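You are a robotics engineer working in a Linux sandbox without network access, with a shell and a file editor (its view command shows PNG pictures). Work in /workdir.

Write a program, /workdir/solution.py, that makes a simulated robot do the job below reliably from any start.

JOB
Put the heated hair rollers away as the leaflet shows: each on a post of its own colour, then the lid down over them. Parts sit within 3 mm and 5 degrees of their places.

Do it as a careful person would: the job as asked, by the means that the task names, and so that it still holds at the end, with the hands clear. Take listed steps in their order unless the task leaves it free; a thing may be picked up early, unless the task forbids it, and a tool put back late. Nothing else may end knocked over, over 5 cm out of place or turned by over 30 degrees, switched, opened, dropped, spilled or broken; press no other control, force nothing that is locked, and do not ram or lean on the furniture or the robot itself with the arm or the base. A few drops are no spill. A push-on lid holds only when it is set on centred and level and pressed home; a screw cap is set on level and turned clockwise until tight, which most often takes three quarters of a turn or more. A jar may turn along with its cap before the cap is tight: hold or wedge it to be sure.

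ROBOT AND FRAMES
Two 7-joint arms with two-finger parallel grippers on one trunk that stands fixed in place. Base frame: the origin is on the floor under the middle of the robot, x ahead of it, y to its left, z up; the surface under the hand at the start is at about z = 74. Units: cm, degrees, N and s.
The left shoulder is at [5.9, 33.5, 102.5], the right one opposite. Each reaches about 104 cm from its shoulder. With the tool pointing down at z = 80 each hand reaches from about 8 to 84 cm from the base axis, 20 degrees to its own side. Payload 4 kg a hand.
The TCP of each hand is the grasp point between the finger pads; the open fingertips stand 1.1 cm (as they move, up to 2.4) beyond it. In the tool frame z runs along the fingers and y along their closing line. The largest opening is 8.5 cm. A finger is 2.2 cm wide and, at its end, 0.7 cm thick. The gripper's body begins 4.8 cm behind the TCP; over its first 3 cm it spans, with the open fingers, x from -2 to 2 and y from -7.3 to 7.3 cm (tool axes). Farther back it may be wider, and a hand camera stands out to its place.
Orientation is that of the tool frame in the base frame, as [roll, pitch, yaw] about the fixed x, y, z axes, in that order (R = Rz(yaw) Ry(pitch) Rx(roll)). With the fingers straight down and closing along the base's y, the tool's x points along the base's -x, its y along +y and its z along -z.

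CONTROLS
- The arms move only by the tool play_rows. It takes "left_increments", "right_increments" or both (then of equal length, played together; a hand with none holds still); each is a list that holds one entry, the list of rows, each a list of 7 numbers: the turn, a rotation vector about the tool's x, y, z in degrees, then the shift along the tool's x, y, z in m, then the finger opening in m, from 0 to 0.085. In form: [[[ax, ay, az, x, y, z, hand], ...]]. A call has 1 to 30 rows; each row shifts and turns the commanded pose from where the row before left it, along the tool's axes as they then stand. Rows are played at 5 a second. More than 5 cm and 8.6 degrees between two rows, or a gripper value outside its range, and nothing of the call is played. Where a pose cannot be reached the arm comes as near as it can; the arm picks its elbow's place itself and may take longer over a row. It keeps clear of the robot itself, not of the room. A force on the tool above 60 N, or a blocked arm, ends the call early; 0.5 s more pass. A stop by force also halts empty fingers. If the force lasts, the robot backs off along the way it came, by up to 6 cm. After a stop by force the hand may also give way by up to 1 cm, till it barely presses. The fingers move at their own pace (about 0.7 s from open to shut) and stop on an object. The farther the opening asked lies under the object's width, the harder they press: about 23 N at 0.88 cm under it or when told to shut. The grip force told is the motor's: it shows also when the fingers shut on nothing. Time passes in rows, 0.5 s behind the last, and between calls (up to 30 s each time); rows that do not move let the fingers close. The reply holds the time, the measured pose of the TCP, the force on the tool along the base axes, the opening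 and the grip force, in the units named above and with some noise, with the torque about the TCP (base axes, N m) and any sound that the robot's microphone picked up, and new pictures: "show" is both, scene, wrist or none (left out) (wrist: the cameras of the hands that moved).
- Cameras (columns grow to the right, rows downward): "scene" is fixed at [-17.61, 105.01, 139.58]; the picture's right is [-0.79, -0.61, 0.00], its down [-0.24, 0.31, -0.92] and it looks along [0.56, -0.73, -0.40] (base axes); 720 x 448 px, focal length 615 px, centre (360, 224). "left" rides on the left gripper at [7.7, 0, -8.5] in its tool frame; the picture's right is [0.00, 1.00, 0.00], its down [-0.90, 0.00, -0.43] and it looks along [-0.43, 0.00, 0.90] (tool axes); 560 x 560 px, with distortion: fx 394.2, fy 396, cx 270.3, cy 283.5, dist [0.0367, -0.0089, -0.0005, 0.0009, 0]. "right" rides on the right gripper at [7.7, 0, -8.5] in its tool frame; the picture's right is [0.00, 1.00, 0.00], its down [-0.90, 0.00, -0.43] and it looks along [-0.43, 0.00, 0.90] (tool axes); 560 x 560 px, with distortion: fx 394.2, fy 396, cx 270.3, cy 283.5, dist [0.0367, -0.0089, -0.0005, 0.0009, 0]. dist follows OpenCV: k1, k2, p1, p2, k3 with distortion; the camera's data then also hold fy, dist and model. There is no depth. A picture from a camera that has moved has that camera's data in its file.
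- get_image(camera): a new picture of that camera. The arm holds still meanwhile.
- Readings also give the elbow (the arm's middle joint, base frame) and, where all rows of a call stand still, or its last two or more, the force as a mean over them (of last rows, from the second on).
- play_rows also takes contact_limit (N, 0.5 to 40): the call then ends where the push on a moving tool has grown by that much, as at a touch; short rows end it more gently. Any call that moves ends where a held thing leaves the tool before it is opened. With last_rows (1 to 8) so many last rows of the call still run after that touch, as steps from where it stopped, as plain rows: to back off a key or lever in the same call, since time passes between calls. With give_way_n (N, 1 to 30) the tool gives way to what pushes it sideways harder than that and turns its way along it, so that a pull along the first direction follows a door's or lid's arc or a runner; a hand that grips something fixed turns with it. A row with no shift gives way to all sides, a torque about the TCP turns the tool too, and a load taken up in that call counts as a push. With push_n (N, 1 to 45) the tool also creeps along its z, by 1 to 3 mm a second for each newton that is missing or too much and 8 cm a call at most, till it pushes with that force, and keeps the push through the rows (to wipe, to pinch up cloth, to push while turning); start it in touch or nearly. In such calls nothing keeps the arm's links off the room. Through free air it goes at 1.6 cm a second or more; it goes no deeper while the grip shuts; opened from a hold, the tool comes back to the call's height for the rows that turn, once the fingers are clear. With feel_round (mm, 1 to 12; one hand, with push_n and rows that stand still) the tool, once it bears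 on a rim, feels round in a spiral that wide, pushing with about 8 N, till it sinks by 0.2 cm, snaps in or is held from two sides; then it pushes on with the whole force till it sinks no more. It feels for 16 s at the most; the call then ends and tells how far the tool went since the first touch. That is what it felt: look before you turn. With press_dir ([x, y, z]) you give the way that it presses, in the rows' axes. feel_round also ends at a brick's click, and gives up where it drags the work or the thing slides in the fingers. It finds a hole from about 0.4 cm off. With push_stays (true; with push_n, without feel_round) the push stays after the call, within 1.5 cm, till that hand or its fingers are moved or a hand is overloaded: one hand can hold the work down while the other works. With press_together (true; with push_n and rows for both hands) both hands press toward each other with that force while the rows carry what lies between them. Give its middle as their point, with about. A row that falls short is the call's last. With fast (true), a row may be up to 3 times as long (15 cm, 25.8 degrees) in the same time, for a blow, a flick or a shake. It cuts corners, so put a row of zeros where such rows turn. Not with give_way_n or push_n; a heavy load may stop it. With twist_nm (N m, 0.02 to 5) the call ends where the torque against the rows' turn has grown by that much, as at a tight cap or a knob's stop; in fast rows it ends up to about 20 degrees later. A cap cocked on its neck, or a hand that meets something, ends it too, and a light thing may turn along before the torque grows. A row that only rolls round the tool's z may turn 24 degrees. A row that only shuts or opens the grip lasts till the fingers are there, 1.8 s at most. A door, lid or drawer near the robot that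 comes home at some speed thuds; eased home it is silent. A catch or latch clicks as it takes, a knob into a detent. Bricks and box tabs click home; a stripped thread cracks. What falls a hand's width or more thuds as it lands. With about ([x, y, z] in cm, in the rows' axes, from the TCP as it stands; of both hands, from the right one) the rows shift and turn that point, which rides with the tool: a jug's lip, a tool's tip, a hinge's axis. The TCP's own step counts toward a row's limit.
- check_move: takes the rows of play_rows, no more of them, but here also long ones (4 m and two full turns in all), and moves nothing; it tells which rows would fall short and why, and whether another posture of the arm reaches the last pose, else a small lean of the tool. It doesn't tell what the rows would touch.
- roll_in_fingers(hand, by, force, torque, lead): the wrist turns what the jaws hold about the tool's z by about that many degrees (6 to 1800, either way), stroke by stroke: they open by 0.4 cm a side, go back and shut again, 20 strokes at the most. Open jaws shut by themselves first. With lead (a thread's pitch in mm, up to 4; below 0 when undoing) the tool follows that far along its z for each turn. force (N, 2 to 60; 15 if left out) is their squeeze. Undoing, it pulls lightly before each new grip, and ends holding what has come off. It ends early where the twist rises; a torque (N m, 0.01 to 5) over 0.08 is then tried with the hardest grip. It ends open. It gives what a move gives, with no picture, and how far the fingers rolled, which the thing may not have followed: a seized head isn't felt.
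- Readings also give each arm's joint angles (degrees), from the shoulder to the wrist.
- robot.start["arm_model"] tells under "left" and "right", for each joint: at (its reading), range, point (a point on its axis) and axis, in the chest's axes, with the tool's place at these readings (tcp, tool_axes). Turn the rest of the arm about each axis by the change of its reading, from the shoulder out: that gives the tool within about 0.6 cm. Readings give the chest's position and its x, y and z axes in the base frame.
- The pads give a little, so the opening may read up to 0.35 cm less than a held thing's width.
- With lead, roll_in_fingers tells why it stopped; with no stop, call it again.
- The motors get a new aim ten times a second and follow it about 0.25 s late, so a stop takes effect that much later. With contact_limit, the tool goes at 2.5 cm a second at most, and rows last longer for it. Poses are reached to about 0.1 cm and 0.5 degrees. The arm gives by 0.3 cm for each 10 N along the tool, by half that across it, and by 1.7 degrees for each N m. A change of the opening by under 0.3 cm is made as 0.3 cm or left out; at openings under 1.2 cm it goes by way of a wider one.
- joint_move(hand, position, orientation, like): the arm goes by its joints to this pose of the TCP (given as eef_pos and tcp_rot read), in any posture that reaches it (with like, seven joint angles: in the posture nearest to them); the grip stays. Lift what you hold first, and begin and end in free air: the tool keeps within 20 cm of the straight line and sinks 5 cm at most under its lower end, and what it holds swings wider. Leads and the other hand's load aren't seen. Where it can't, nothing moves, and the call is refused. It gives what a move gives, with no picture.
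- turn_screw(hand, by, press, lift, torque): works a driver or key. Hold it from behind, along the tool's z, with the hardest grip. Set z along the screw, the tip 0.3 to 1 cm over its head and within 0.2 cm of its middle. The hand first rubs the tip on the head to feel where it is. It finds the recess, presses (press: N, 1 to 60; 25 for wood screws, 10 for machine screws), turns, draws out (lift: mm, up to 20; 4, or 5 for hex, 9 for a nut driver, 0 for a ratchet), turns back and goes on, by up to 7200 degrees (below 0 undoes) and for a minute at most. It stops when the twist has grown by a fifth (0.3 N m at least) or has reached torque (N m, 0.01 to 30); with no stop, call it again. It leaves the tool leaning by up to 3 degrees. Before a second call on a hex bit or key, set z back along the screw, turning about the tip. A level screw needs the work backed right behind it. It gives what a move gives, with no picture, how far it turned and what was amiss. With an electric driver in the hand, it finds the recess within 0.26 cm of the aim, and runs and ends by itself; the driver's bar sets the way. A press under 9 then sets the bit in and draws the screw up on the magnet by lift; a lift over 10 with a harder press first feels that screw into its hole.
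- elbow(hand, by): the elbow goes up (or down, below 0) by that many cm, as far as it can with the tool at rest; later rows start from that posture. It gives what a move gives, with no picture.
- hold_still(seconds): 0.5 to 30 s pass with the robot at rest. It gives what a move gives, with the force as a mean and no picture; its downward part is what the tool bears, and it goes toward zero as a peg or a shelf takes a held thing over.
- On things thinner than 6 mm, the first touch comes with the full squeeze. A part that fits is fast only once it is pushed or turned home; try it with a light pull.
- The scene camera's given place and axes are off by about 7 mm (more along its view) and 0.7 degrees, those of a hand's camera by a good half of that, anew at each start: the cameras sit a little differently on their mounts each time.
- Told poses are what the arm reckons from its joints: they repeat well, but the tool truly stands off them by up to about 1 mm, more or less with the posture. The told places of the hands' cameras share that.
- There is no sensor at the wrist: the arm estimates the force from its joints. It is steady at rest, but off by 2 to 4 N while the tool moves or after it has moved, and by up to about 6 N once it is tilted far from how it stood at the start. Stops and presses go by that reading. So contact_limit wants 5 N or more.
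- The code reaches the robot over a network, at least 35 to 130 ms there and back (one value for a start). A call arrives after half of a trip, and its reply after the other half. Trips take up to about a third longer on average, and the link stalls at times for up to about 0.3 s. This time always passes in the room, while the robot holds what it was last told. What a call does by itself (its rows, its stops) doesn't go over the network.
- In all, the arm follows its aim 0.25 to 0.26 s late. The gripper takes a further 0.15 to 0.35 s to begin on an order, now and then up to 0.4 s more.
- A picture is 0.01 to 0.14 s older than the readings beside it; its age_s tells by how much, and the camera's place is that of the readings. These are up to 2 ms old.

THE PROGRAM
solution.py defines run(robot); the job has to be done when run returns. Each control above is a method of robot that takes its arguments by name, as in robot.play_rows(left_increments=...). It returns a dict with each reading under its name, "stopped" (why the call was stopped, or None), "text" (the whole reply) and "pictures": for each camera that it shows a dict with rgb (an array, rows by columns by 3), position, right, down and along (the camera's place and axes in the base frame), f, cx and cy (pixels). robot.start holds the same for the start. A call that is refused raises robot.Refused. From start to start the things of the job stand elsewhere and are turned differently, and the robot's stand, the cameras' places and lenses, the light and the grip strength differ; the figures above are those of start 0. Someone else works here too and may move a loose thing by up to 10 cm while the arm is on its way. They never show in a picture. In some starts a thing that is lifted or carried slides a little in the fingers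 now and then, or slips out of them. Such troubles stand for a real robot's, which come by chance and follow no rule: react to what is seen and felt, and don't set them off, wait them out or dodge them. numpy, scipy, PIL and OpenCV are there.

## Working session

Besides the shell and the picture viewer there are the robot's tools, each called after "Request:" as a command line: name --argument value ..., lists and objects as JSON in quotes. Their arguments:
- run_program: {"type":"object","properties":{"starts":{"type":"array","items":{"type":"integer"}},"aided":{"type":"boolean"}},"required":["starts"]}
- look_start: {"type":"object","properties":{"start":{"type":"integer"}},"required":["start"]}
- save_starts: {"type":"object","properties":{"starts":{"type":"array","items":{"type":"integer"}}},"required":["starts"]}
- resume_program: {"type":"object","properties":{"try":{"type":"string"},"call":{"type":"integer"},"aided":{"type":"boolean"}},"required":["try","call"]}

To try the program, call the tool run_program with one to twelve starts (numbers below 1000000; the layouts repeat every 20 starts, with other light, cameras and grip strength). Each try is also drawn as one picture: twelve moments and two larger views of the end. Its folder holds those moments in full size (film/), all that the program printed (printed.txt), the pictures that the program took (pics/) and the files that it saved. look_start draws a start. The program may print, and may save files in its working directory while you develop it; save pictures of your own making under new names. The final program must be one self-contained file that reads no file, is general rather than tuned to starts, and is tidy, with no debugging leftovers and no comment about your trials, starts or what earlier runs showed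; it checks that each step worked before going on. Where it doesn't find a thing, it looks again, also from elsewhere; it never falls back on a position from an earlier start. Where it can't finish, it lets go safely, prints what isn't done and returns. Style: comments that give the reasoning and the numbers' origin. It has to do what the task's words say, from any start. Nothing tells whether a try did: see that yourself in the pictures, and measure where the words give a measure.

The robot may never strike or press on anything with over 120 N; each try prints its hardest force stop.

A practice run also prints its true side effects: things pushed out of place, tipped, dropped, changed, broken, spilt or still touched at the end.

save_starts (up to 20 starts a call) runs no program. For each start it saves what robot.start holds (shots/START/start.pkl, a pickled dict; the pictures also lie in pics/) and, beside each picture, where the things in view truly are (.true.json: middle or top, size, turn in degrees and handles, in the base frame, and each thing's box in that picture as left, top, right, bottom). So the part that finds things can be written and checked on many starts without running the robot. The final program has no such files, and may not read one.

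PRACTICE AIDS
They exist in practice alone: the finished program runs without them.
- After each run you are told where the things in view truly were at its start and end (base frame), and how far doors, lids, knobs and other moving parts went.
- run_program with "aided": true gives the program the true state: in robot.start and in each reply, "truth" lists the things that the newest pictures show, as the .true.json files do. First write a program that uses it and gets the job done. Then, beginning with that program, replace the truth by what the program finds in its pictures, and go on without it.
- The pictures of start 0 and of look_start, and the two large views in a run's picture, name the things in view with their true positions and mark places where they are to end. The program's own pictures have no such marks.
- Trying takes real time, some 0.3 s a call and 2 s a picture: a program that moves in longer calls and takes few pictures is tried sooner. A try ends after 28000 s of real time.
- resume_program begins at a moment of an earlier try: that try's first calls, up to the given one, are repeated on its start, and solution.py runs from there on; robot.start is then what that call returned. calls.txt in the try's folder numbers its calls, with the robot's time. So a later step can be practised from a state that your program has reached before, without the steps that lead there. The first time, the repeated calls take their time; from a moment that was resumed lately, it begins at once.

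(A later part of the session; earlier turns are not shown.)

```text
   548.6 play_ l n=15  [58.58, 19.93, 98.3] [-179.9, 0.0, -90.2] F [-1.1, -0.8, -3.0] w 1.6 [11 34 -4 70  3 75 74] 
look 91 lid over
[{'name': 'clear roller lid', 'centre': [58.6, 20.0, 92.3], 'size': [23.8, 16.8, 10.6], 'yaw': -90.0, 'tilt': 0, 'foot_top_z': [86.9, 97.7]}] [58.6  19.93 87.  ]
   549.8 play_ l n=2  [58.69, 19.95, 91.71] [-179.8, 0.0, -90.2] F [-0.4, -0.6, -4.1] w 1.6 [11 38 -5 77  3 65 74] 
look 92 lid low
   552.7 play_ l n=11 8 [58.63, 20.02, 89.74] [-179.9, -0.1, -90.2] F [-1.2, -0.2, -2.7] w 1.6 [11 39 -5 79  3 62 74] ["stopped in row 10 (left hand): the force on the tool changed by as much as was asked; the commanded pose now lies on the row's line, as far along as the tool got"]
left to go [0.01 0.02 0.04]
   555.5 play_ l n=11 30 [58.65, 19.99, 89.7] [-179.7, -0.1, -90.1] F [-9.6, 2.5, 22.5] w 1.6 [11 39 -5 79  3 62 74] 
left to go [ 0.03 -0.01  0.  ]
   558.0 play_ l n=1  [58.65, 20.0, 89.71] [-179.7, -0.2, -90.1] F [-0.9, -1.3, -0.6] w 4.03 [11 39 -5 79  4 62 74] 
   559.6 play_ l n=4  [58.65, 19.99, 101.64] [179.8, 0.1, -90.1] F [-1.2, -0.4, -1.9] w 4.03 [11 34 -6 65  3 81 74] 
look 93 lid after
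[{'name': 'roller heater', 'centre': [58.5, 20.0, 79.4], 'size': [24.4, 17.4, 8.8], 'yaw': -90.0, 'tilt': 0, 'foot_top_z': [75.0, 83.8]}, {'name': 'clear roller lid', 'centre': [58.6, 20.0, 83.7], 'size': [23.8, 16.8, 10.6], 'yaw': -90.0, 'tilt': 0, 'foot_top_z': [78.4, 89.0]}]

start 27: the program ran to its end; ended at 539 s after 338 calls; force stops 0; side effects: none; picture: runs/006_start27/film.png
truly, at the start (base frame, cm): roller heater middle [58.5, 5.0, 79.4], turned -90.0 degrees; large purple roller middle [56.6, -25.3, 78.1], turned -175.0 degrees; large purple roller middle [42.9, -18.2, 75.9], turned -85.0 degrees; large purple roller middle [62.5, -18.7, 78.1], turned -180.0 degrees; large purple roller middle [78.6, -3.9, 78.1], turned 93.0 degrees; medium pink roller middle [49.1, -27.2, 78.1], turned -40.0 degrees; medium pink roller middle [57.0, -34.3, 75.5], turned -177.0 degrees; medium pink roller middle [78.7, -34.1, 75.5], turned 176.0 degrees; medium pink roller middle [62.2, -10.4, 78.1], turned -160.0 degrees; small teal roller middle [45.4, -8.0, 77.1], turned 134.0 degrees; small teal roller middle [45.0, 4.5, 77.1], turned -124.0 degrees; small teal roller middle [74.8, -22.1, 78.1], turned -4.0 degrees; small teal roller middle [75.4, -17.0, 78.1], turned 138.0 degrees; small teal roller middle [74.1, -26.8, 78.1], turned 164.0 degrees; clear roller lid middle [65.6, 39.1, 80.3], turned 102.0 degrees; roller board middle [64.0, 5.0, 74.5], turned -90.0 degrees
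truly, at the end (base frame, cm): roller heater middle [58.5, 5.0, 79.4], turned -90.0 degrees; large purple roller middle [63.6, 7.8, 82.3], turned -149.0 degrees; large purple roller middle [63.5, 2.3, 82.3], turned 162.0 degrees; large purple roller middle [63.5, -3.2, 82.3], turned -149.0 degrees; large purple roller middle [63.6, 13.3, 82.3], turned 78.0 degrees; medium pink roller middle [58.1, -3.2, 82.3], turned 65.0 degrees; medium pink roller middle [58.1, 13.3, 82.3], turned -161.0 degrees; medium pink roller middle [58.2, 2.2, 82.3], turned -50.0 degrees; medium pink roller middle [58.1, 7.7, 82.3], turned 110.0 degrees; small teal roller middle [53.3, 5.0, 82.3], turned 177.0 degrees; small teal roller middle [53.2, -3.8, 82.3], turned -124.0 degrees; small teal roller middle [53.2, 9.4, 82.3], turned -4.0 degrees; small teal roller middle [53.2, 0.6, 82.3], turned 94.0 degrees; small teal roller middle [53.2, 13.9, 82.3], turned -51.0 degrees; clear roller lid middle [58.6, 4.9, 83.7], turned 90.0 degrees; roller board middle [64.0, 5.0, 74.5], turned -90.0 degrees
t r n=0  [44.01, -39.46, 104.97] [180.0, 0.0, 80.0] F [1.2, -0.5, -0.8] w 2.88 [ -57   24  -68   92 -158  -80 -113] 
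   514.6 play_ r n=1  [44.03, -39.46, 104.97] [180.0, 0.0, 80.1] F [1.3, -0.5, -0.8] w 2.88 [ -57   24  -68   92 -158  -80 -113] 
   515.8 play_ l n=1  [43.99, 55.01, 105.05] [-179.9, 0.2, -80.0] F [-2.5, -1.1, 0.7] w 4.04 [-29  18   2  84   0  78 111] 
NOGAZE
   518.6 play_ l n=10  [65.64, 39.08, 98.32] [-179.9, 0.0, -78.0] F [-1.5, -0.7, 0.0] w 4.04 [-6 43 -1 54  1 83 84] 
look 94 lid hover
   519.9 play_ l n=3  [65.62, 39.1, 98.27] [-179.9, 0.0, -78.1] F [-1.9, -1.1, -0.6] w 4.04 [-6 43 -1 54  1 83 84] 
look 95 lid hover
   521.1 play_ l n=3  [65.6, 39.08, 90.3] [-179.9, 0.0, -78.1] F [-0.9, -1.0, -2.1] w 4.04 [-7 46 -2 63  1 70 83] 
look 96 lid near
   523.3 play_ l n=2 8 [65.56, 39.1, 86.21] [-180.0, 0.0, -78.1] F [-2.3, -1.0, -0.2] w 4.04 [-7 48 -2 67  2 65 83] 
   524.9 play_ l n=1  [65.53, 39.08, 86.33] [-180.0, 0.0, -78.1] F [-3.8, 0.4, -0.8] w 1.6 [-7 48 -2 67  2 65 83] 
look 97 lid gripped
('clear roller lid', [65.5, 39.1, 80.3], 0, 102.0)
   528.5 play_ l n=15  [58.61, 4.92, 98.29] [-180.0, -0.2, -89.8] F [-1.9, -0.1, -2.4] w 1.6 [26 43 -5 55  3 82 60] 
look 98 lid over
[{'name': 'clear roller lid', 'centre': [58.6, 4.9, 92.3], 'size': [23.8, 16.8, 10.6], 'yaw': 90.0, 'tilt': 0, 'foot_top_z': [86.9, 97.6]}] [58.61  4.88 86.99]
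   529.5 play_ l n=2  [58.67, 4.97, 91.67] [-179.9, -0.2, -89.8] F [-3.0, -0.6, -3.1] w 1.6 [25 45 -6 63  4 72 60] 
look 99 lid low
   532.3 play_ l n=11 8 [58.59, 4.92, 89.73] [-179.9, 0.0, -89.9] F [-2.1, -1.4, -2.4] w 1.6 [25 46 -6 65  4 69 59] ["stopped in row 11 (left hand): the force on the tool changed by as much as was asked; the commanded pose now lies on the row's line, as far along as the tool got"]
left to go [-0.03 -0.08  0.03]
   535.0 play_ l n=11 30 [58.59, 4.91, 89.72] [-179.8, -0.1, -89.9] F [-8.2, 2.5, 20.1] w 1.6 [25 46 -6 65  4 69 59] 
left to go [-0.03 -0.09  0.02]
   537.2 play_ l n=1  [58.59, 4.91, 89.72] [-179.8, -0.1, -89.9] F [-2.3, -3.3, -2.3] w 4.04 [25 46 -6 65  4 69 59] 
   538.6 play_ l n=4  [58.61, 4.99, 101.71] [-179.9, -0.1, -90.0] F [-1.0, -1.3, -1.5] w 4.04 [25 42 -6 50  4 88 60] 
look 100 lid after
[{'name': 'roller heater', 'centre': [58.5, 5.0, 79.4], 'size': [24.4, 17.4, 8.8], 'yaw': -90.0, 'tilt': 0, 'foot_top_z': [75.0, 83.8]}, {'name': 'clear roller lid', 'centre': [58.6, 4.9, 83.7], 'size': [23.8, 16.8, 10.6], 'yaw': 90.0, 'tilt': 0, 'foot_top_z': [78.4, 89.0]}]

start 29: the program ran to its end; ended at 497 s after 315 calls; force stops 0; side effects: none; picture: runs/006_start29/film.png
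truly, at the start (base frame, cm): roller heater middle [62.2, 9.0, 79.4], turned 71.0 degrees; large purple roller middle [44.4, 0.8, 77.1], turned 120.0 degrees; large purple roller middle [57.4, -26.1, 78.1], turned -90.0 degrees; large purple roller middle [73.1, -18.5, 78.1], turned 18.0 degrees; large purple roller middle [78.5, 10.9, 78.1], turned 73.0 degrees; medium pink roller middle [51.1, -33.6, 75.5], turned 0.0 degrees; medium pink roller middle [57.4, -13.9, 78.1], turned 47.0 degrees; medium pink roller middle [79.9, -21.1, 78.1], turned 40.0 degrees; medium pink roller middle [64.3, -25.2, 78.1], turned 93.0 degrees; small teal roller middle [43.8, -5.1, 75.1], turned -94.0 degrees; small teal roller middle [50.2, -20.1, 78.1], turned -108.0 degrees; small teal roller middle [79.4, -26.0, 78.1], turned -39.0 degrees; small teal roller middle [66.1, -13.4, 78.1], turned 169.0 degrees; small teal roller middle [73.7, -31.6, 77.1], turned 61.0 degrees; clear roller lid middle [61.9, 38.9, 80.3], turned -174.0 degrees; roller board middle [64.0, 5.0, 74.5], turned -90.0 degrees
truly, at the end (base frame, cm): roller heater middle [62.2, 9.0, 79.4], turned 71.0 degrees; large purple roller middle [54.7, 2.8, 82.3], turned 86.0 degrees; large purple roller middle [58.3, 13.3, 82.3], turned -64.0 degrees; large purple roller middle [56.6, 8.1, 82.3], turned 43.0 degrees; large purple roller middle [60.1, 18.5, 82.3], turned 9.0 degrees; medium pink roller middle [65.3, 16.7, 82.3], turned -43.0 degrees; medium pink roller middle [59.8, 1.1, 82.3], turned 73.0 degrees; medium pink roller middle [61.7, 6.3, 82.3], turned 81.0 degrees; medium pink roller middle [63.4, 11.5, 82.3], turned -3.0 degrees; small teal roller middle [70.1, 15.6, 82.3], turned -19.0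 degrees; small teal roller middle [68.7, 11.4, 82.3], turned -81.0 degrees; small teal roller middle [65.8, 3.1, 82.3], turned 17.0 degrees; small teal roller middle [67.2, 7.3, 82.3], turned 150.0 degrees; small teal roller middle [64.3, -1.1, 82.3], turned 117.0 degrees; clear roller lid middle [62.2, 9.0, 83.7], turned 71.0 degrees; roller board middle [64.0, 5.0, 74.5], turned -90.0 degrees
 n=3  [70.26, 17.32, 95.59] [-179.9, -15.1, -94.0] F [-0.2, -1.5, -1.4] w 2.88 [  3  54 -13  40  -5  85  84] 
look 87 after
RESULT ('small teal roller', [70.1, 15.6, 82.3], 0, -19.0) [70.11 15.63 82.3 ]
   471.2 play_ l n=1  [70.26, 17.31, 95.61] [-179.9, -15.1, -94.0] F [-0.2, -1.4, -1.5] w 4.0 [  3  54 -13  40  -5  85  84] 
NOGAZE
   475.5 play_ l n=17  [61.87, 38.91, 98.37] [180.0, -0.1, 5.9] F [-0.5, -0.9, -3.6] w 4.0 [ 1 37 15 66 -9 78  6] 
look 88 lid hover
   476.7 play_ l n=3  [61.87, 38.9, 98.33] [180.0, 0.0, 5.8] F [-0.5, -0.9, -3.6] w 4.0 [ 1 37 15 66 -9 78  6] 
look 89 lid hover
   477.9 play_ l n=3  [61.93, 38.92, 90.26] [180.0, 0.0, 5.8] F [-0.5, 0.3, -0.3] w 4.0 [  1  41  14  74 -10  66   7] 
look 90 lid near
   480.2 play_ l n=2 8 [61.89, 38.9, 86.24] [180.0, 0.0, 5.8] F [1.6, 0.9, -1.9] w 4.0 [  1  44  13  77 -10  60   8] 
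   481.5 play_ l n=1  [61.94, 38.89, 86.33] [180.0, 0.0, 5.8] F [1.1, 0.2, -0.9] w 1.59 [  1  44  13  77 -10  61   8] 
look 91 lid gripped
('clear roller lid', [61.9, 38.9, 80.3], 0, -174.0)
   486.7 play_ l n=22  [62.15, 9.0, 98.23] [-179.9, -0.1, -108.8] F [-0.1, -0.3, -2.8] w 1.59 [ 18  46 -12  50   9  85  81] 
look 92 lid over
[{'name': 'clear roller lid', 'centre': [62.2, 9.0, 92.2], 'size': [23.8, 16.8, 10.6], 'yaw': 71.0, 'tilt': 0, 'foot_top_z': [86.9, 97.6]}] [62.16  8.97 86.93]
   487.9 play_ l n=2  [62.15, 9.1, 91.68] [-180.0, -0.1, -108.8] F [-0.6, 0.2, -4.4] w 1.59 [ 18  48 -12  58   9  75  80] 
look 93 lid low
   490.7 play_ l n=11 8 [62.19, 8.99, 89.74] [-179.9, 0.0, -108.8] F [-0.5, 0.4, -2.1] w 1.59 [ 18  49 -12  60  10  72  80] ["stopped in row 11 (left hand): the force on the tool changed by as much as was asked; the commanded pose now lies on the row's line, as far along as the tool got"]
left to go [ 0.1  -0.05  0.04]
   493.5 play_ l n=11 30 [62.19, 8.99, 89.73] [-179.8, 0.0, -108.8] F [-5.9, 3.7, 19.0] w 1.59 [ 18  49 -12  60  10  72  80] 
left to go [ 0.1  -0.05  0.03]
   495.6 play_ l n=1  [62.19, 8.99, 89.74] [-179.9, 0.0, -108.8] F [0.9, 0.8, -1.9] w 4.04 [ 18  49 -12  60  10  72  80] 
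   497.1 play_ l n=4  [62.03, 9.09, 101.69] [-179.9, 0.0, -108.8] F [0.5, 0.2, -1.3] w 4.04 [ 18  45 -13  45   9  90  81] 
look 94 lid after
[{'name': 'roller heater', 'centre': [62.2, 9.0, 79.4], 'size': [24.4, 17.4, 8.8], 'yaw': 71.0, 'tilt': 0, 'foot_top_z': [75.0, 83.8]}, {'name': 'clear roller lid', 'centre': [62.2, 9.0, 83.7], 'size': [23.8, 16.8, 10.6], 'yaw': 71.0, 'tilt': 0, 'foot_top_z': [78.4, 89.0]}]

start 33: the program ran to its end; ended at 603 s after 396 calls; force stops 0; side effects: none; picture: runs/006_start33/film.png
truly, at the start (base frame, cm): roller heater middle [64.0, 17.0, 79.4], turned 14.0 degrees; large purple roller middle [43.7, -11.2, 75.9], turned -93.0 degrees; large purple roller middle [43.6, 4.5, 77.1], turned -129.0 degrees; large purple roller middle [65.5, -19.4, 75.9], turned 0.0 degrees; large purple roller middle [74.3, 0.6, 78.1], turned -180.0 degrees; medium pink roller middle [48.8, -3.4, 78.1], turned 15.0 degrees; medium pink roller middle [56.4, -18.9, 75.5], turned -171.0 degrees; medium pink roller middle [77.4, -5.5, 78.1], turned -124.0 degrees; medium pink roller middle [80.2, -13.4, 78.1], turned 96.0 degrees; small teal roller middle [43.6, -3.3, 77.1], turned 156.0 degrees; small teal roller middle [55.5, 1.5, 78.1], turned -132.0 degrees; small teal roller middle [59.2, -8.6, 78.1], turned 3.0 degrees; small teal roller middle [66.8, 1.6, 78.1], turned -136.0 degrees; small teal roller middle [73.3, -10.2, 78.1], turned -90.0 degrees; clear roller lid middle [63.6, 54.1, 80.3], turned 20.0 degrees; roller board middle [64.0, 20.0, 74.5], turned -90.0 degrees
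truly, at the end (base frame, cm): roller heater middle [64.0, 17.0, 79.4], turned 14.0 degrees; large purple roller middle [60.2, 21.3, 82.3], turned 127.0 degrees; large purple roller middle [54.8, 19.9, 82.3], turned -85.0 degrees; large purple roller middle [65.5, 22.6, 82.3], turned 5.0 degrees; large purple roller middle [70.8, 23.9, 82.3], turned -166.0 degrees; medium pink roller middle [56.1, 14.7, 82.3], turned 43.0 degrees; medium pink roller middle [37.5, 7.8, 75.5], turned 161.0 degrees; medium pink roller middle [61.4, 15.9, 82.3], turned -95.0 degrees; medium pink roller middle [66.8, 17.3, 82.3], turned 155.0 degrees; small teal roller middle [61.0, 10.8, 82.3], turned 111.0 degrees; small teal roller middle [65.2, 11.9, 82.3], turned -109.0 degrees; small teal roller middle [56.8, 9.8, 82.3], turned -5.0 degrees; small teal roller middle [73.8, 14.0, 82.3], turned -122.0 degrees; small teal roller middle [69.6, 12.9, 82.3], turned -85.0 degrees; clear roller lid middle [64.0, 17.0, 83.7], turned 14.0 degrees; roller board middle [64.0, 20.0, 74.5], turned -90.0 degrees
1, 79.9] F [0.1, 2.3, 1.4] w 2.89 [12 11 -1 93  0 75 67] 
   577.4 play_ r n=1  [43.99, -24.49, 105.01] [179.7, -0.1, 79.9] F [0.0, 2.6, 1.1] w 2.89 [12 11 -1 93  0 75 67] 
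   578.4 play_ l n=1  [43.98, 55.02, 105.02] [-179.9, -0.1, -80.1] F [0.0, -1.1, -0.1] w 3.97 [ -7  20  33  85 -11  79 121] 
NOGAZE
   582.4 play_ l n=17  [63.57, 54.05, 98.23] [179.8, -0.1, 19.9] F [-1.9, -2.1, -0.6] w 3.97 [ -2  50  49  51 -36  91  19] 
look 106 lid hover
   583.7 play_ l n=3  [63.58, 54.04, 98.24] [179.8, -0.2, 19.8] F [-1.6, -1.4, -0.7] w 3.97 [ -2  50  49  51 -36  91  19] 
look 107 lid hover
   584.9 play_ l n=3  [63.6, 54.08, 90.22] [179.8, -0.1, 19.8] F [-1.8, 0.0, 1.5] w 3.97 [ -1  53  47  61 -37  79  22] 
look 108 lid near
   587.2 play_ l n=2 8 [63.58, 54.0, 86.2] [179.8, -0.1, 19.8] F [-2.1, -0.7, -0.1] w 3.97 [  0  56  47  64 -39  75  23] 
   588.5 play_ l n=1  [63.6, 54.11, 86.32] [179.8, -0.1, 19.9] F [-0.5, -1.9, -0.8] w 1.59 [  0  56  47  64 -39  75  23] 
look 109 lid gripped
('clear roller lid', [63.6, 54.1, 80.3], 0, 20.0)
   592.4 play_ l n=16  [63.9, 17.1, 98.33] [179.6, 0.0, 13.8] F [-3.1, -3.0, -3.8] w 1.59 [ 34  48  48  55 -34  89 -10] 
look 110 lid over
[{'name': 'clear roller lid', 'centre': [63.9, 17.0, 92.3], 'size': [23.8, 16.8, 10.6], 'yaw': 14.0, 'tilt': 0, 'foot_top_z': [86.9, 97.7]}] [63.92 17.02 87.03]
   593.5 play_ l n=2  [63.92, 17.03, 91.73] [179.6, -0.1, 13.8] F [-1.5, -1.0, -1.1] w 1.59 [ 36  51  48  63 -36  80  -7] 
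look 111 lid low
   596.2 play_ l n=11 8 [63.94, 17.06, 89.72] [179.7, -0.1, 13.8] F [-2.6, -0.9, -0.3] w 1.59 [ 36  52  47  65 -37  77  -7] ["stopped in row 11 (left hand): the force on the tool changed by as much as was asked; the commanded pose now lies on the row's line, as far along as the tool got"]
left to go [-0.03 -0.06  0.02]
   599.0 play_ l n=11 30 [63.95, 17.06, 89.71] [179.6, -0.3, 13.9] F [-7.9, 0.6, 23.3] w 1.59 [ 36  52  47  65 -37  77  -7] 
left to go [-0.02 -0.06  0.01]
   601.2 play_ l n=1  [63.99, 17.07, 89.72] [179.7, -0.3, 13.9] F [-0.3, 0.9, -0.4] w 4.05 [ 36  52  47  65 -36  77  -7] 
   602.7 play_ l n=4  [63.98, 17.12, 101.6] [-179.8, 0.0, 13.9] F [0.0, -3.0, -0.6] w 4.05 [ 32  47  47  49 -32  94 -13] 
look 112 lid after
[{'name': 'roller heater', 'centre': [64.0, 17.0, 79.4], 'size': [24.4, 17.4, 8.8], 'yaw': 14.0, 'tilt': 0, 'foot_top_z': [75.0, 83.8]}, {'name': 'clear roller lid', 'centre': [64.0, 17.0, 83.7], 'size': [23.8, 16.8, 10.6], 'yaw': 14.0, 'tilt': 0, 'foot_top_z': [78.4, 89.0]}]

start 34: the program ran to its end; ended at 479 s after 312 calls; force stops 0; side effects: none; picture: runs/006_start34/film.png
truly, at the start (base frame, cm): roller heater middle [62.2, 20.3, 79.4], turned -22.0 degrees; large purple roller middle [51.9, -1.7, 78.1], turned -115.0 degrees; large purple roller middle [51.5, -9.7, 78.1], turned -131.0 degrees; large purple roller middle [70.0, -20.4, 75.9], turned -102.0 degrees; large purple roller middle [77.2, 2.5, 78.1], turned -90.0 degrees; medium pink roller middle [43.1, 1.2, 77.1], turned -97.0 degrees; medium pink roller middle [57.4, -4.3, 78.1], turned -90.0 degrees; medium pink roller middle [74.3, -3.0, 78.1], turned -94.0 degrees; medium pink roller middle [69.5, -9.6, 78.1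], turned 113.0 degrees; small teal roller middle [57.2, -16.5, 77.1], turned 16.0 degrees; small teal roller middle [44.3, 17.9, 77.1], turned -137.0 degrees; small teal roller middle [78.6, -10.2, 78.1], turned 24.0 degrees; small teal roller middle [64.9, -0.9, 78.1], turned 102.0 degrees; small teal roller middle [58.6, 2.1, 78.1], turned -135.0 degrees; clear roller lid middle [66.5, 50.6, 80.3], turned 34.0 degrees; roller board middle [64.0, 20.0, 74.5], turned -90.0 degrees
truly, at the end (base frame, cm): roller heater middle [62.2, 20.3, 79.4], turned -22.0 degrees; large purple roller middle [71.7, 21.9, 82.3], turned -93.0 degrees; large purple roller middle [56.4, 28.0, 82.3], turned -152.0 degrees; large purple roller middle [61.5, 26.0, 82.3], turned -17.0 degrees; large purple roller middle [66.6, 24.0, 82.3], turned -82.0 degrees; medium pink roller middle [54.4, 23.0, 82.3], turned -14.0 degrees; medium pink roller middle [64.6, 19.0, 82.3], turned -67.0 degrees; medium pink roller middle [69.7, 16.9, 82.3], turned 19.0 degrees; medium pink roller middle [59.5, 21.0, 82.3], turned 126.0 degrees; small teal roller middle [64.3, 13.8, 82.3], turned -35.0 degrees; small teal roller middle [56.2, 17.0, 82.3], turned -24.0 degrees; small teal roller middle [68.5, 12.1, 82.3], turned 47.0 degrees; small teal roller middle [60.2, 15.4, 82.3], turned 125.0 degrees; small teal roller middle [52.0, 18.6, 82.3], turned -112.0 degrees; clear roller lid middle [62.3, 20.3, 83.7], turned -22.0 degrees; roller board middle [64.0, 20.0, 74.5], turned -90.0 degrees
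 452.1 joint r n=0  [43.94, -24.48, 104.97] [179.9, -0.1, 79.9] F [-0.6, -0.1, 0.3] w 2.96 [11 12 -2 93  0 76 67] 
   452.9 play_ r n=1  [43.96, -24.46, 104.98] [179.9, 0.0, 79.9] F [-0.7, 0.0, 0.3] w 2.96 [11 12 -2 93  0 76 67] 
   454.1 play_ l n=1  [43.99, 55.02, 105.0] [179.9, 0.0, -79.9] F [0.5, -1.1, 0.7] w 4.08 [-29  18   1  84   0  78 110] 
NOGAZE
   458.7 play_ l n=19  [66.47, 50.54, 98.33] [-179.9, 0.2, 34.1] F [0.7, 0.8, -0.4] w 4.08 [ -9  49  22  43 -16  90 -10] 
look 82 lid hover
   460.0 play_ l n=3  [66.45, 50.53, 98.36] [-179.9, 0.2, 34.0] F [0.8, 0.6, -0.3] w 4.08 [ -9  49  22  44 -16  90 -10] 
look 83 lid hover
   461.4 play_ l n=3  [66.52, 50.63, 90.33] [-179.9, 0.2, 34.0] F [0.6, -1.1, 0.5] w 4.08 [ -8  52  21  54 -17  77  -9] 
look 84 lid near
   463.7 play_ l n=2 8 [66.49, 50.59, 86.33] [-179.9, 0.2, 34.0] F [0.6, -1.1, -0.6] w 4.08 [ -8  54  20  58 -17  72  -8] 
   465.1 play_ l n=1  [66.47, 50.6, 86.32] [-179.9, 0.2, 34.0] F [1.0, -1.2, -0.1] w 1.6 [ -8  53  20  58 -17  72  -8] 
look 85 lid gripped
('clear roller lid', [66.5, 50.6, 80.3], 0, 34.0)
   468.7 play_ l n=14  [62.19, 20.31, 98.36] [179.8, 0.1, -21.9] F [1.8, -1.3, -1.8] w 1.6 [17 40  9 61 -6 80 13] 
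look 86 lid over
[{'name': 'clear roller lid', 'centre': [62.2, 20.3, 92.3], 'size': [23.8, 16.8, 10.6], 'yaw': -22.0, 'tilt': 0, 'foot_top_z': [87.0, 97.7]}] [62.16 20.28 87.06]
   470.0 play_ l n=2  [62.3, 20.43, 91.72] [179.8, 0.1, -21.8] F [1.4, -1.2, -2.3] w 1.6 [17 42  9 68 -6 70 14] 
look 87 lid low
   472.8 play_ l n=11 8 [62.25, 20.35, 89.73] [180.0, 0.0, -21.8] F [2.7, 1.1, -2.0] w 1.6 [17 43  8 70 -6 67 14] ["stopped in row 11 (left hand): the force on the tool changed by as much as was asked; the commanded pose now lies on the row's line, as far along as the tool got"]
left to go [ 0.01 -0.06  0.03]
   475.6 play_ l n=11 30 [62.27, 20.35, 89.69] [180.0, -0.4, -21.8] F [-6.5, 2.9, 21.3] w 1.6 [17 43  8 71 -6 66 14] 
left to go [ 0.03 -0.06 -0.01]
   477.2 play_ l n=1  [62.28, 20.34, 89.66] [180.0, -0.4, -21.8] F [2.0, -1.0, -1.1] w 4.05 [17 43  8 71 -6 66 14] 
   478.6 play_ l n=4  [62.25, 20.46, 101.66] [179.9, 0.1, -21.8] F [1.4, -1.4, -0.2] w 4.05 [16 39  8 56 -5 85 13] 
look 88 lid after
[{'name': 'roller heater', 'centre': [62.2, 20.3, 79.4], 'size': [24.4, 17.4, 8.8], 'yaw': -22.0, 'tilt': 0, 'foot_top_z': [75.0, 83.8]}, {'name': 'clear roller lid', 'centre': [62.3, 20.3, 83.7], 'size': [23.8, 16.8, 10.6], 'yaw': -22.0, 'tilt': 0, 'foot_top_z': [78.4, 89.0]}]

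start 39: the program ran to its end; ended at 620 s after 363 calls; force stops 0; side effects: none; picture: runs/006_start39/film.png
truly, at the start (base frame, cm): roller heater middle [58.5, 10.0, 79.4], turned -90.0 degrees; large purple roller middle [42.6, -2.4, 75.9], turned 1.0 degrees; large purple roller middle [56.7, -28.2, 75.9], turned -1.0 degrees; large purple roller middle [64.0, -14.3, 78.1], turned -90.0 degrees; large purple roller middle [75.4, 17.1, 78.1], turned -105.0 degrees; medium pink roller middle [44.3, -20.4, 75.5], turned -176.0 degrees; medium pink roller middle [56.4, -11.8, 78.1], turned 11.0 degrees; medium pink roller middle [77.1, -16.9, 78.1], turned 71.0 degrees; medium pink roller middle [66.1, -22.7, 78.1], turned 77.0 degrees; small teal roller middle [51.6, -29.2, 75.1], turned -87.0 degrees; small teal roller middle [43.5, -13.0, 75.1], turned 91.0 degrees; small teal roller middle [69.6, -16.1, 78.1], turned 174.0 degrees; small teal roller middle [74.1, -8.2, 78.1], turned -1.0 degrees; small teal roller middle [75.3, -24.7, 78.1], turned 113.0 degrees; clear roller lid middle [60.0, 39.3, 80.3], turned 36.0 degrees; roller board middle [64.0, 10.0, 74.5], turned -90.0 degrees
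truly, at the end (base frame, cm): roller heater middle [58.5, 10.0, 79.4], turned -90.0 degrees; large purple roller middle [63.5, 18.2, 82.3], turned 77.0 degrees; large purple roller middle [63.6, 7.2, 82.3], turned -162.0 degrees; large purple roller middle [63.5, 12.7, 82.3], turned -179.0 degrees; large purple roller middle [63.5, 1.7, 82.3], turned -120.0 degrees; medium pink roller middle [58.1, 7.2, 82.3], turned 0.0 degrees; medium pink roller middle [58.1, 12.7, 82.3], turned 27.0 degrees; medium pink roller middle [58.1, 18.3, 82.3], turned 71.0 degrees; medium pink roller middle [58.1, 1.7, 82.3], turned -178.0 degrees; small teal roller middle [53.2, 5.5, 82.3], turned 0.0 degrees; small teal roller middle [53.2, 14.5, 82.3], turned 76.0 degrees; small teal roller middle [53.2, 1.2, 82.3], turned -156.0 degrees; small teal roller middle [53.2, 18.8, 82.3], turned 0.0 degrees; small teal roller middle [53.2, 10.0, 82.3], turned 142.0 degrees; clear roller lid middle [58.6, 9.9, 83.7], turned -90.0 degrees; roller board middle [64.0, 10.0, 74.5], turned -90.0 degrees
-180.0, -0.3, 79.9] F [-1.6, 0.1, -1.3] w 2.88 [-3 10  0 94  0 75 83] 
   591.4 play_ r n=1  [44.01, -34.47, 105.02] [-180.0, -0.3, 79.9] F [-1.6, 0.1, -1.1] w 2.88 [-3 10  0 94  0 75 83] 
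   592.6 play_ l n=1  [44.04, 55.0, 105.07] [179.9, -0.1, -80.1] F [0.3, 0.1, 0.5] w 4.03 [-30  18   1  84   0  78 111] 
NOGAZE
   597.2 play_ l n=19  [60.01, 39.3, 98.39] [179.9, 0.1, 36.0] F [-0.7, -1.0, -0.2] w 4.03 [  4  35  20  70 -12  77 -20] 
look 99 lid hover
   598.5 play_ l n=3  [60.0, 39.32, 98.4] [179.9, 0.1, 35.9] F [-0.5, -1.4, -0.4] w 4.03 [  4  35  20  70 -12  77 -20] 
look 100 lid hover
   599.8 play_ l n=3  [60.03, 39.35, 90.39] [-180.0, 0.1, 35.9] F [0.1, -0.9, -0.1] w 4.03 [  4  39  19  78 -13  65 -19] 
look 101 lid near
   602.2 play_ l n=2 8 [60.01, 39.33, 86.4] [179.9, 0.1, 35.9] F [-0.1, -0.3, 0.8] w 4.03 [  4  42  18  81 -14  59 -18] 
   603.6 play_ l n=1  [59.98, 39.33, 86.39] [179.9, 0.1, 35.9] F [0.1, -0.2, 0.7] w 1.6 [  4  42  18  81 -14  59 -18] 
look 102 lid gripped
('clear roller lid', [60.0, 39.3, 80.3], 0, 36.0)
   609.2 play_ l n=24  [58.65, 9.97, 98.38] [-179.9, -0.2, -89.9] F [0.9, 0.0, -2.9] w 1.6 [ 18  40 -12  61   8  80  61] 
look 103 lid over
[{'name': 'clear roller lid', 'centre': [58.6, 9.9, 92.3], 'size': [23.8, 16.8, 10.6], 'yaw': -90.0, 'tilt': 0, 'foot_top_z': [87.0, 97.7]}] [58.67  9.93 87.08]
   610.4 play_ l n=2  [58.57, 10.01, 91.75] [-179.9, -0.2, -89.8] F [1.1, -0.5, -2.8] w 1.6 [ 18  42 -10  69   7  69  62] 
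look 104 lid low
   613.2 play_ l n=11 8 [58.63, 9.97, 89.83] [-179.9, 0.0, -89.8] F [0.9, -1.2, -0.3] w 1.6 [ 18  43 -10  70   8  67  61] ["stopped in row 10 (left hand): the force on the tool changed by as much as was asked; the commanded pose now lies on the row's line, as far along as the tool got"]
left to go [ 0.01 -0.03  0.13]
   616.1 play_ l n=11 30 [58.63, 9.95, 89.8] [-179.7, 0.0, -89.8] F [-3.7, 0.9, 22.8] w 1.6 [ 18  43 -10  71   8  66  61] 
left to go [ 0.01 -0.05  0.1 ]
   618.2 play_ l n=1  [58.63, 9.95, 89.8] [-179.8, 0.0, -89.9] F [1.6, -0.9, 0.6] w 4.03 [ 18  43 -10  71   8  66  61] 
   619.7 play_ l n=4  [58.63, 10.13, 101.6] [179.8, 0.0, -90.3] F [1.4, -1.0, -1.1] w 4.03 [ 18  39 -11  56   7  85  63] 
look 105 lid after
[{'name': 'roller heater', 'centre': [58.5, 10.0, 79.4], 'size': [24.4, 17.4, 8.8], 'yaw': -90.0, 'tilt': 0, 'foot_top_z': [75.0, 83.8]}, {'name': 'clear roller lid', 'centre': [58.6, 9.9, 83.7], 'size': [23.8, 16.8, 10.6], 'yaw': -90.0, 'tilt': 0, 'foot_top_z': [78.4, 89.0]}]
```

```bash
cd /workdir; for d in runs/006_*; do echo $d; grep -nE "MISHAP|MOVED|NOPLAN|NOROUTE|REFUSED|NOGAZE|out of reach|sound|thud" $d/printed.txt | cut -c1-260 | head -12; done; python - <<'E'
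import glob,re,numpy as np
for f in sorted(glob.glob('runs/006_*/printed.txt')):
    for l in open(f):
        if l.startswith(('HELD','RESULT')):
            a=np.array(eval(l[l.index('['):l.index(']')+1]));b=np.array(l[l.rindex('[')+1:l.rindex(']')].split(),float)
            if np.abs(a-b).max()>.2: print(f[9:16],l.strip())
E
```

```text
runs/006_start21
1:     1.2 elbow l n=0  [47.65, 26.14, 105.34] [180.0, 0.0, -179.9] F [0.4, -0.6, 0.3] w 8.51 [-16  20 -36  85  12  79 160] ['left hand out of reach, approached as far as the arm can: row 1']
4:     4.3 elbow r n=0  [44.39, -11.78, 110.7] [180.0, 0.1, -179.8] F [0.0, 0.4, 1.2] w 8.51 [ 21  18 -11  74   3  88 148] ['right hand out of reach, approached as far as the arm can: row 1']
10:NOGAZE
11:NOGAZE
21:NOGAZE
22:NOGAZE
23:NOGAZE
24:NOGAZE
25:NOGAZE
422:NOGAZE
runs/006_start22
1:     1.3 elbow l n=0  [52.05, 15.37, 103.78] [-180.0, 0.0, 180.0] F [0.4, -0.3, 0.7] w 8.53 [ 10  27 -19  74   9  80 152] ['left hand out of reach, approached as far as the arm can: row 1']
4:     4.7 elbow r n=0  [49.54, -38.61, 103.09] [-179.9, 0.2, 180.0] F [-0.4, -2.1, 0.0] w 8.53 [  10   19   24   87   -8   75 -165] ['right hand out of reach, approached as far as the arm can: row 1']
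10:NOGAZE
11:NOGAZE
23:NOGAZE
24:NOGAZE
29:NOGAZE
362:  REFUSED joint_move it found no way there; nothing moved [-10.3   41.01 -27.49  86.59 -67.27   8.68 134.93]
409:NOGAZE
runs/006_start23
1:     0.9 elbow l n=0  [42.85, 16.66, 106.35] [-180.0, 0.0, -180.0] F [0.2, 0.2, -0.5] w 8.5 [ -2  16 -34  88   9  79 147] ['left hand out of reach, approached as far as the arm can: row 1']
4:     3.5 elbow r n=0  [41.97, -18.9, 106.92] [179.9, 0.1, 180.0] F [1.0, -0.6, 0.9] w 8.5 [-16  16 -49  89  12  80 146] ['right hand out of reach, approached as far as the arm can: row 1']
10:NOGAZE
11:NOGAZE
21:NOGAZE
22:NOGAZE
27:NOGAZE
28:NOGAZE
230:MISHAP the left arm was stopped on its way
306:NOPLAN
328:NOPLAN
352:NOPLAN
runs/006_start25
1:     1.3 elbow l n=0  [53.54, 9.51, 101.3] [180.0, 0.0, 180.0] F [1.8, -0.6, -0.7] w 8.5 [ 15  33 -20  69  11  80 146] ['left hand out of reach, approached as far as the arm can: row 1']
4:     4.8 elbow r n=0  [50.35, -37.41, 103.07] [-180.0, 0.1, -180.0] F [-0.3, -0.8, -0.8] w 8.5 [  11   20   24   86   -8   76 -166] ['right hand out of reach, approached as far as the arm can: row 1']
10:NOGAZE
11:NOGAZE
23:NOGAZE
24:NOGAZE
29:NOGAZE
258:  REFUSED joint_move it found no way there; nothing moved [  16.87   26.78  -32.83  111.68  -94.92  -42.47 -109.59]
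417:NOGAZE
runs/006_start26
1:     0.9 elbow l n=0  [42.39, 17.82, 107.42] [-180.0, 0.1, -180.0] F [0.0, 0.1, 0.0] w 8.51 [  2  13 -26  88   6  80 151] ['left hand out of reach, approached as far as the arm can: row 1']
4:     3.7 elbow r n=0  [44.37, -12.15, 104.55] [180.0, 0.1, 180.0] F [2.0, 2.5, -2.1] w 8.51 [ 15  19 -19  84   6  77 146] ['right hand out of reach, approached as far as the arm can: row 1']
10:NOGAZE
11:NOGAZE
21:NOGAZE
22:NOGAZE
23:NOGAZE
24:NOGAZE
25:NOGAZE
181:  REFUSED joint_move it found no way there; nothing moved [ 22.91  53.35 -17.11  80.98  62.17 -63.62  79.04]
428:NOGAZE
runs/006_start27
1:     1.4 elbow l n=0  [53.9, 6.62, 108.21] [-179.9, 0.0, 180.0] F [-1.0, -0.2, 0.2] w 8.52 [ 25  34  -8  53   4  93 149] ['left hand out of reach, approached as far as the arm can: row 1']
4:     4.8 elbow r n=0  [44.42, -31.33, 109.19] [180.0, 0.1, 180.0] F [0.3, -0.6, -0.1] w 8.52 [-31  14 -44  86  10  84 168] ['right hand out of reach, approached as far as the arm can: row 1']
10:NOGAZE
11:NOGAZE
23:NOGAZE
24:NOGAZE
27:NOGAZE
428:NOGAZE
runs/006_start29
1:     1.4 elbow l n=0  [44.21, 12.58, 105.15] [180.0, 0.1, 180.0] F [0.9, -1.0, -0.2] w 8.53 [ 12  19 -22  84   7  78 145] ['left hand out of reach, approached as far as the arm can: row 1']
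4:     4.0 elbow r n=0  [41.27, -20.39, 110.5] [179.9, 0.1, 180.0] F [-0.8, 0.4, 0.8] w 8.53 [-21  14 -52  85  11  86 149] ['right hand out of reach, approached as far as the arm can: row 1']
10:NOGAZE
11:NOGAZE
16:NOGAZE
22:NOGAZE
23:NOGAZE
26:NOGAZE
400:NOGAZE
runs/006_start33
1:     1.4 elbow l n=0  [43.49, 14.92, 110.83] [-180.0, 0.0, -180.0] F [-0.1, 0.0, 0.3] w 8.53 [  6  16 -28  78   8  88 147] ['left hand out of reach, approached as far as the arm can: row 1']
4:     4.2 elbow r n=0  [43.1, -16.03, 110.85] [180.0, 0.1, 180.0] F [-0.7, 0.9, 0.3] w 8.53 [ 16  13 -12  80   3  87 153] ['right hand out of reach, approached as far as the arm can: row 1']
10:NOGAZE
11:NOGAZE
23:NOGAZE
24:NOGAZE
29:NOGAZE
30:NOGAZE
141:MISHAP the right arm was stopped on its way
321:   393.7 play_ l n=5  [39.83, 18.13, 93.98] [-180.0, 24.7, -110.0] F [-2.2, -1.6, -0.9] w 0.0 [ 27  23 -20 107  32  68  46] ['heard: thud', 'stopped in row 5 (left hand): the held thing left the tool; the commanded pose is now the measured one']
322:MISHAP the left arm was stopped on its way
378:   465.0 play_ l n=3  [76.65, 20.79, 98.45] [-179.8, -14.8, -76.2] F [1.3, -3.1, -2.4] w 3.59 [  4  68  28   2 -42 105  68] ['left hand out of reach, approached as far as the arm can: row 2 (row 2: joint 4 at its end (1 is at the shoulder); short by 1.2 cm
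runs/006_start34
1:     1.7 elbow l n=0  [43.4, 15.18, 107.67] [-180.0, 0.0, -179.9] F [0.4, 1.1, -0.3] w 8.51 [ 16  15 -12  84   3  82 152] ['left hand out of reach, approached as far as the arm can: row 1']
4:     4.5 elbow r n=0  [48.71, -24.07, 104.06] [180.0, 0.1, -180.0] F [-1.5, -0.6, 0.2] w 8.51 [-15  23 -39  85  14  78 155] ['right hand out of reach, approached as far as the arm can: row 1']
10:NOGAZE
11:NOGAZE
23:NOGAZE
24:NOGAZE
25:NOGAZE
26:NOGAZE
27:NOGAZE
392:NOGAZE
runs/006_start39
1:     1.4 elbow l n=0  [44.66, 11.14, 109.71] [180.0, 0.1, -180.0] F [0.3, -0.1, 0.1] w 8.51 [ 11  20 -27  75   9  87 142] ['left hand out of reach, approached as far as the arm can: row 1']
4:     4.1 elbow r n=0  [48.72, -23.93, 102.56] [-180.0, 0.0, -179.9] F [-0.3, 0.0, -1.1] w 8.51 [-10  22 -32  87  12  75 157] ['right hand out of reach, approached as far as the arm can: row 1']
10:NOGAZE
11:NOGAZE
23:NOGAZE
24:NOGAZE
29:NOGAZE
459:NOGAZE
start22 HELD ('large purple roller', [63.5, -3.2, 89.6], 0, 35.0) [63.56 -3.27 90.11]
start22 HELD ('large purple roller', [63.4, -3.3, 87.6], 0, 35.0) [63.54 -3.31 88.04]
start22 HELD ('large purple roller', [63.6, 13.5, 89.3], 0, 37.0) [63.59 13.34 90.1 ]
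start22 HELD ('large purple roller', [63.6, 13.2, 87.5], 0, 37.0) [63.61 13.11 88.29]
start22 HELD ('large purple roller', [41.9, 36.6, 89.8], 1, -18.0) [42.   36.55 90.1 ]
start22 HELD ('large purple roller', [41.9, 36.6, 78.6], 1, -18.0) [41.97 36.57 78.89]
start22 RESULT ('large purple roller', [41.8, 36.3, 77.1], 0, -13.0) [42.  36.5 77.1]
start22 RESULT ('small teal roller', [41.8, -19.0, 75.1], 90, 36.0) [ 42.   -19.    75.15]
start23 HELD ('large purple roller', [61.4, 12.2, 87.4], 1, -39.0) [61.38 12.23 87.7 ]
start23 RESULT ('medium pink roller', [42.7, 9.9, 75.5], 90, 147.0) [42.5 10.  75.5]
start23 HELD ('small teal roller', [62.7, 22.8, 89.6], 0, 163.0) [62.71 22.8  90.06]
start23 HELD ('small teal roller', [62.7, 22.7, 87.6], 0, 163.0) [62.79 22.73 88.05]
start26 RESULT ('medium pink roller', [42.4, 3.5, 75.5], 89, -170.0) [42.   3.5 75.5]
start27 HELD ('small teal roller', [53.2, -3.7, 87.4], 0, -124.0) [53.24 -3.77 87.17]
start27 HELD ('small teal roller', [53.2, 5.1, 90.2], 1, 177.0) [53.24  5.09 89.96]
start33 HELD ('large purple roller', [42.1, 35.2, 89.9], 3, 142.0) [42.04 34.99 90.1 ]
start33 HELD ('large purple roller', [42.1, 35.0, 78.7], 3, 142.0) [42.03 34.82 78.9 ]
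start33 RESULT ('large purple roller', [42.2, 35.1, 77.1], 0, 143.0) [42.  35.  77.1]
start33 RESULT ('large purple roller', [40.0, 20.2, 75.9], 90, -21.0) [40.5 20.  75.9]
start33 HELD ('large purple roller', [54.8, 19.9, 82.3], 0, -85.0) [42.05 35.   90.08]
start33 HELD ('clear roller lid', [63.6, 54.1, 80.3], 0, 20.0) [29.32 50.09 86.43]
start33 RESULT ('large purple roller', [54.8, 19.9, 82.3], 0, -85.0) [42.  35.  77.1]
start33 HELD ('medium pink roller', [66.8, 17.3, 82.3], 0, 155.0) [71.91 18.56 89.86]
start33 HELD ('large purple roller', [70.8, 23.9, 82.3], 0, -166.0) [76.83 19.72 94.72]
start33 RESULT ('large purple roller', [70.8, 23.9, 82.3], 0, -166.0) [72.14 18.63 82.3 ]
start33 HELD ('small teal roller', [65.2, 11.9, 88.9], 1, -109.0) [65.26 11.87 90.  ]
start33 HELD ('small teal roller', [65.3, 11.9, 87.5], 1, -109.0) [65.31 11.81 88.67]
```

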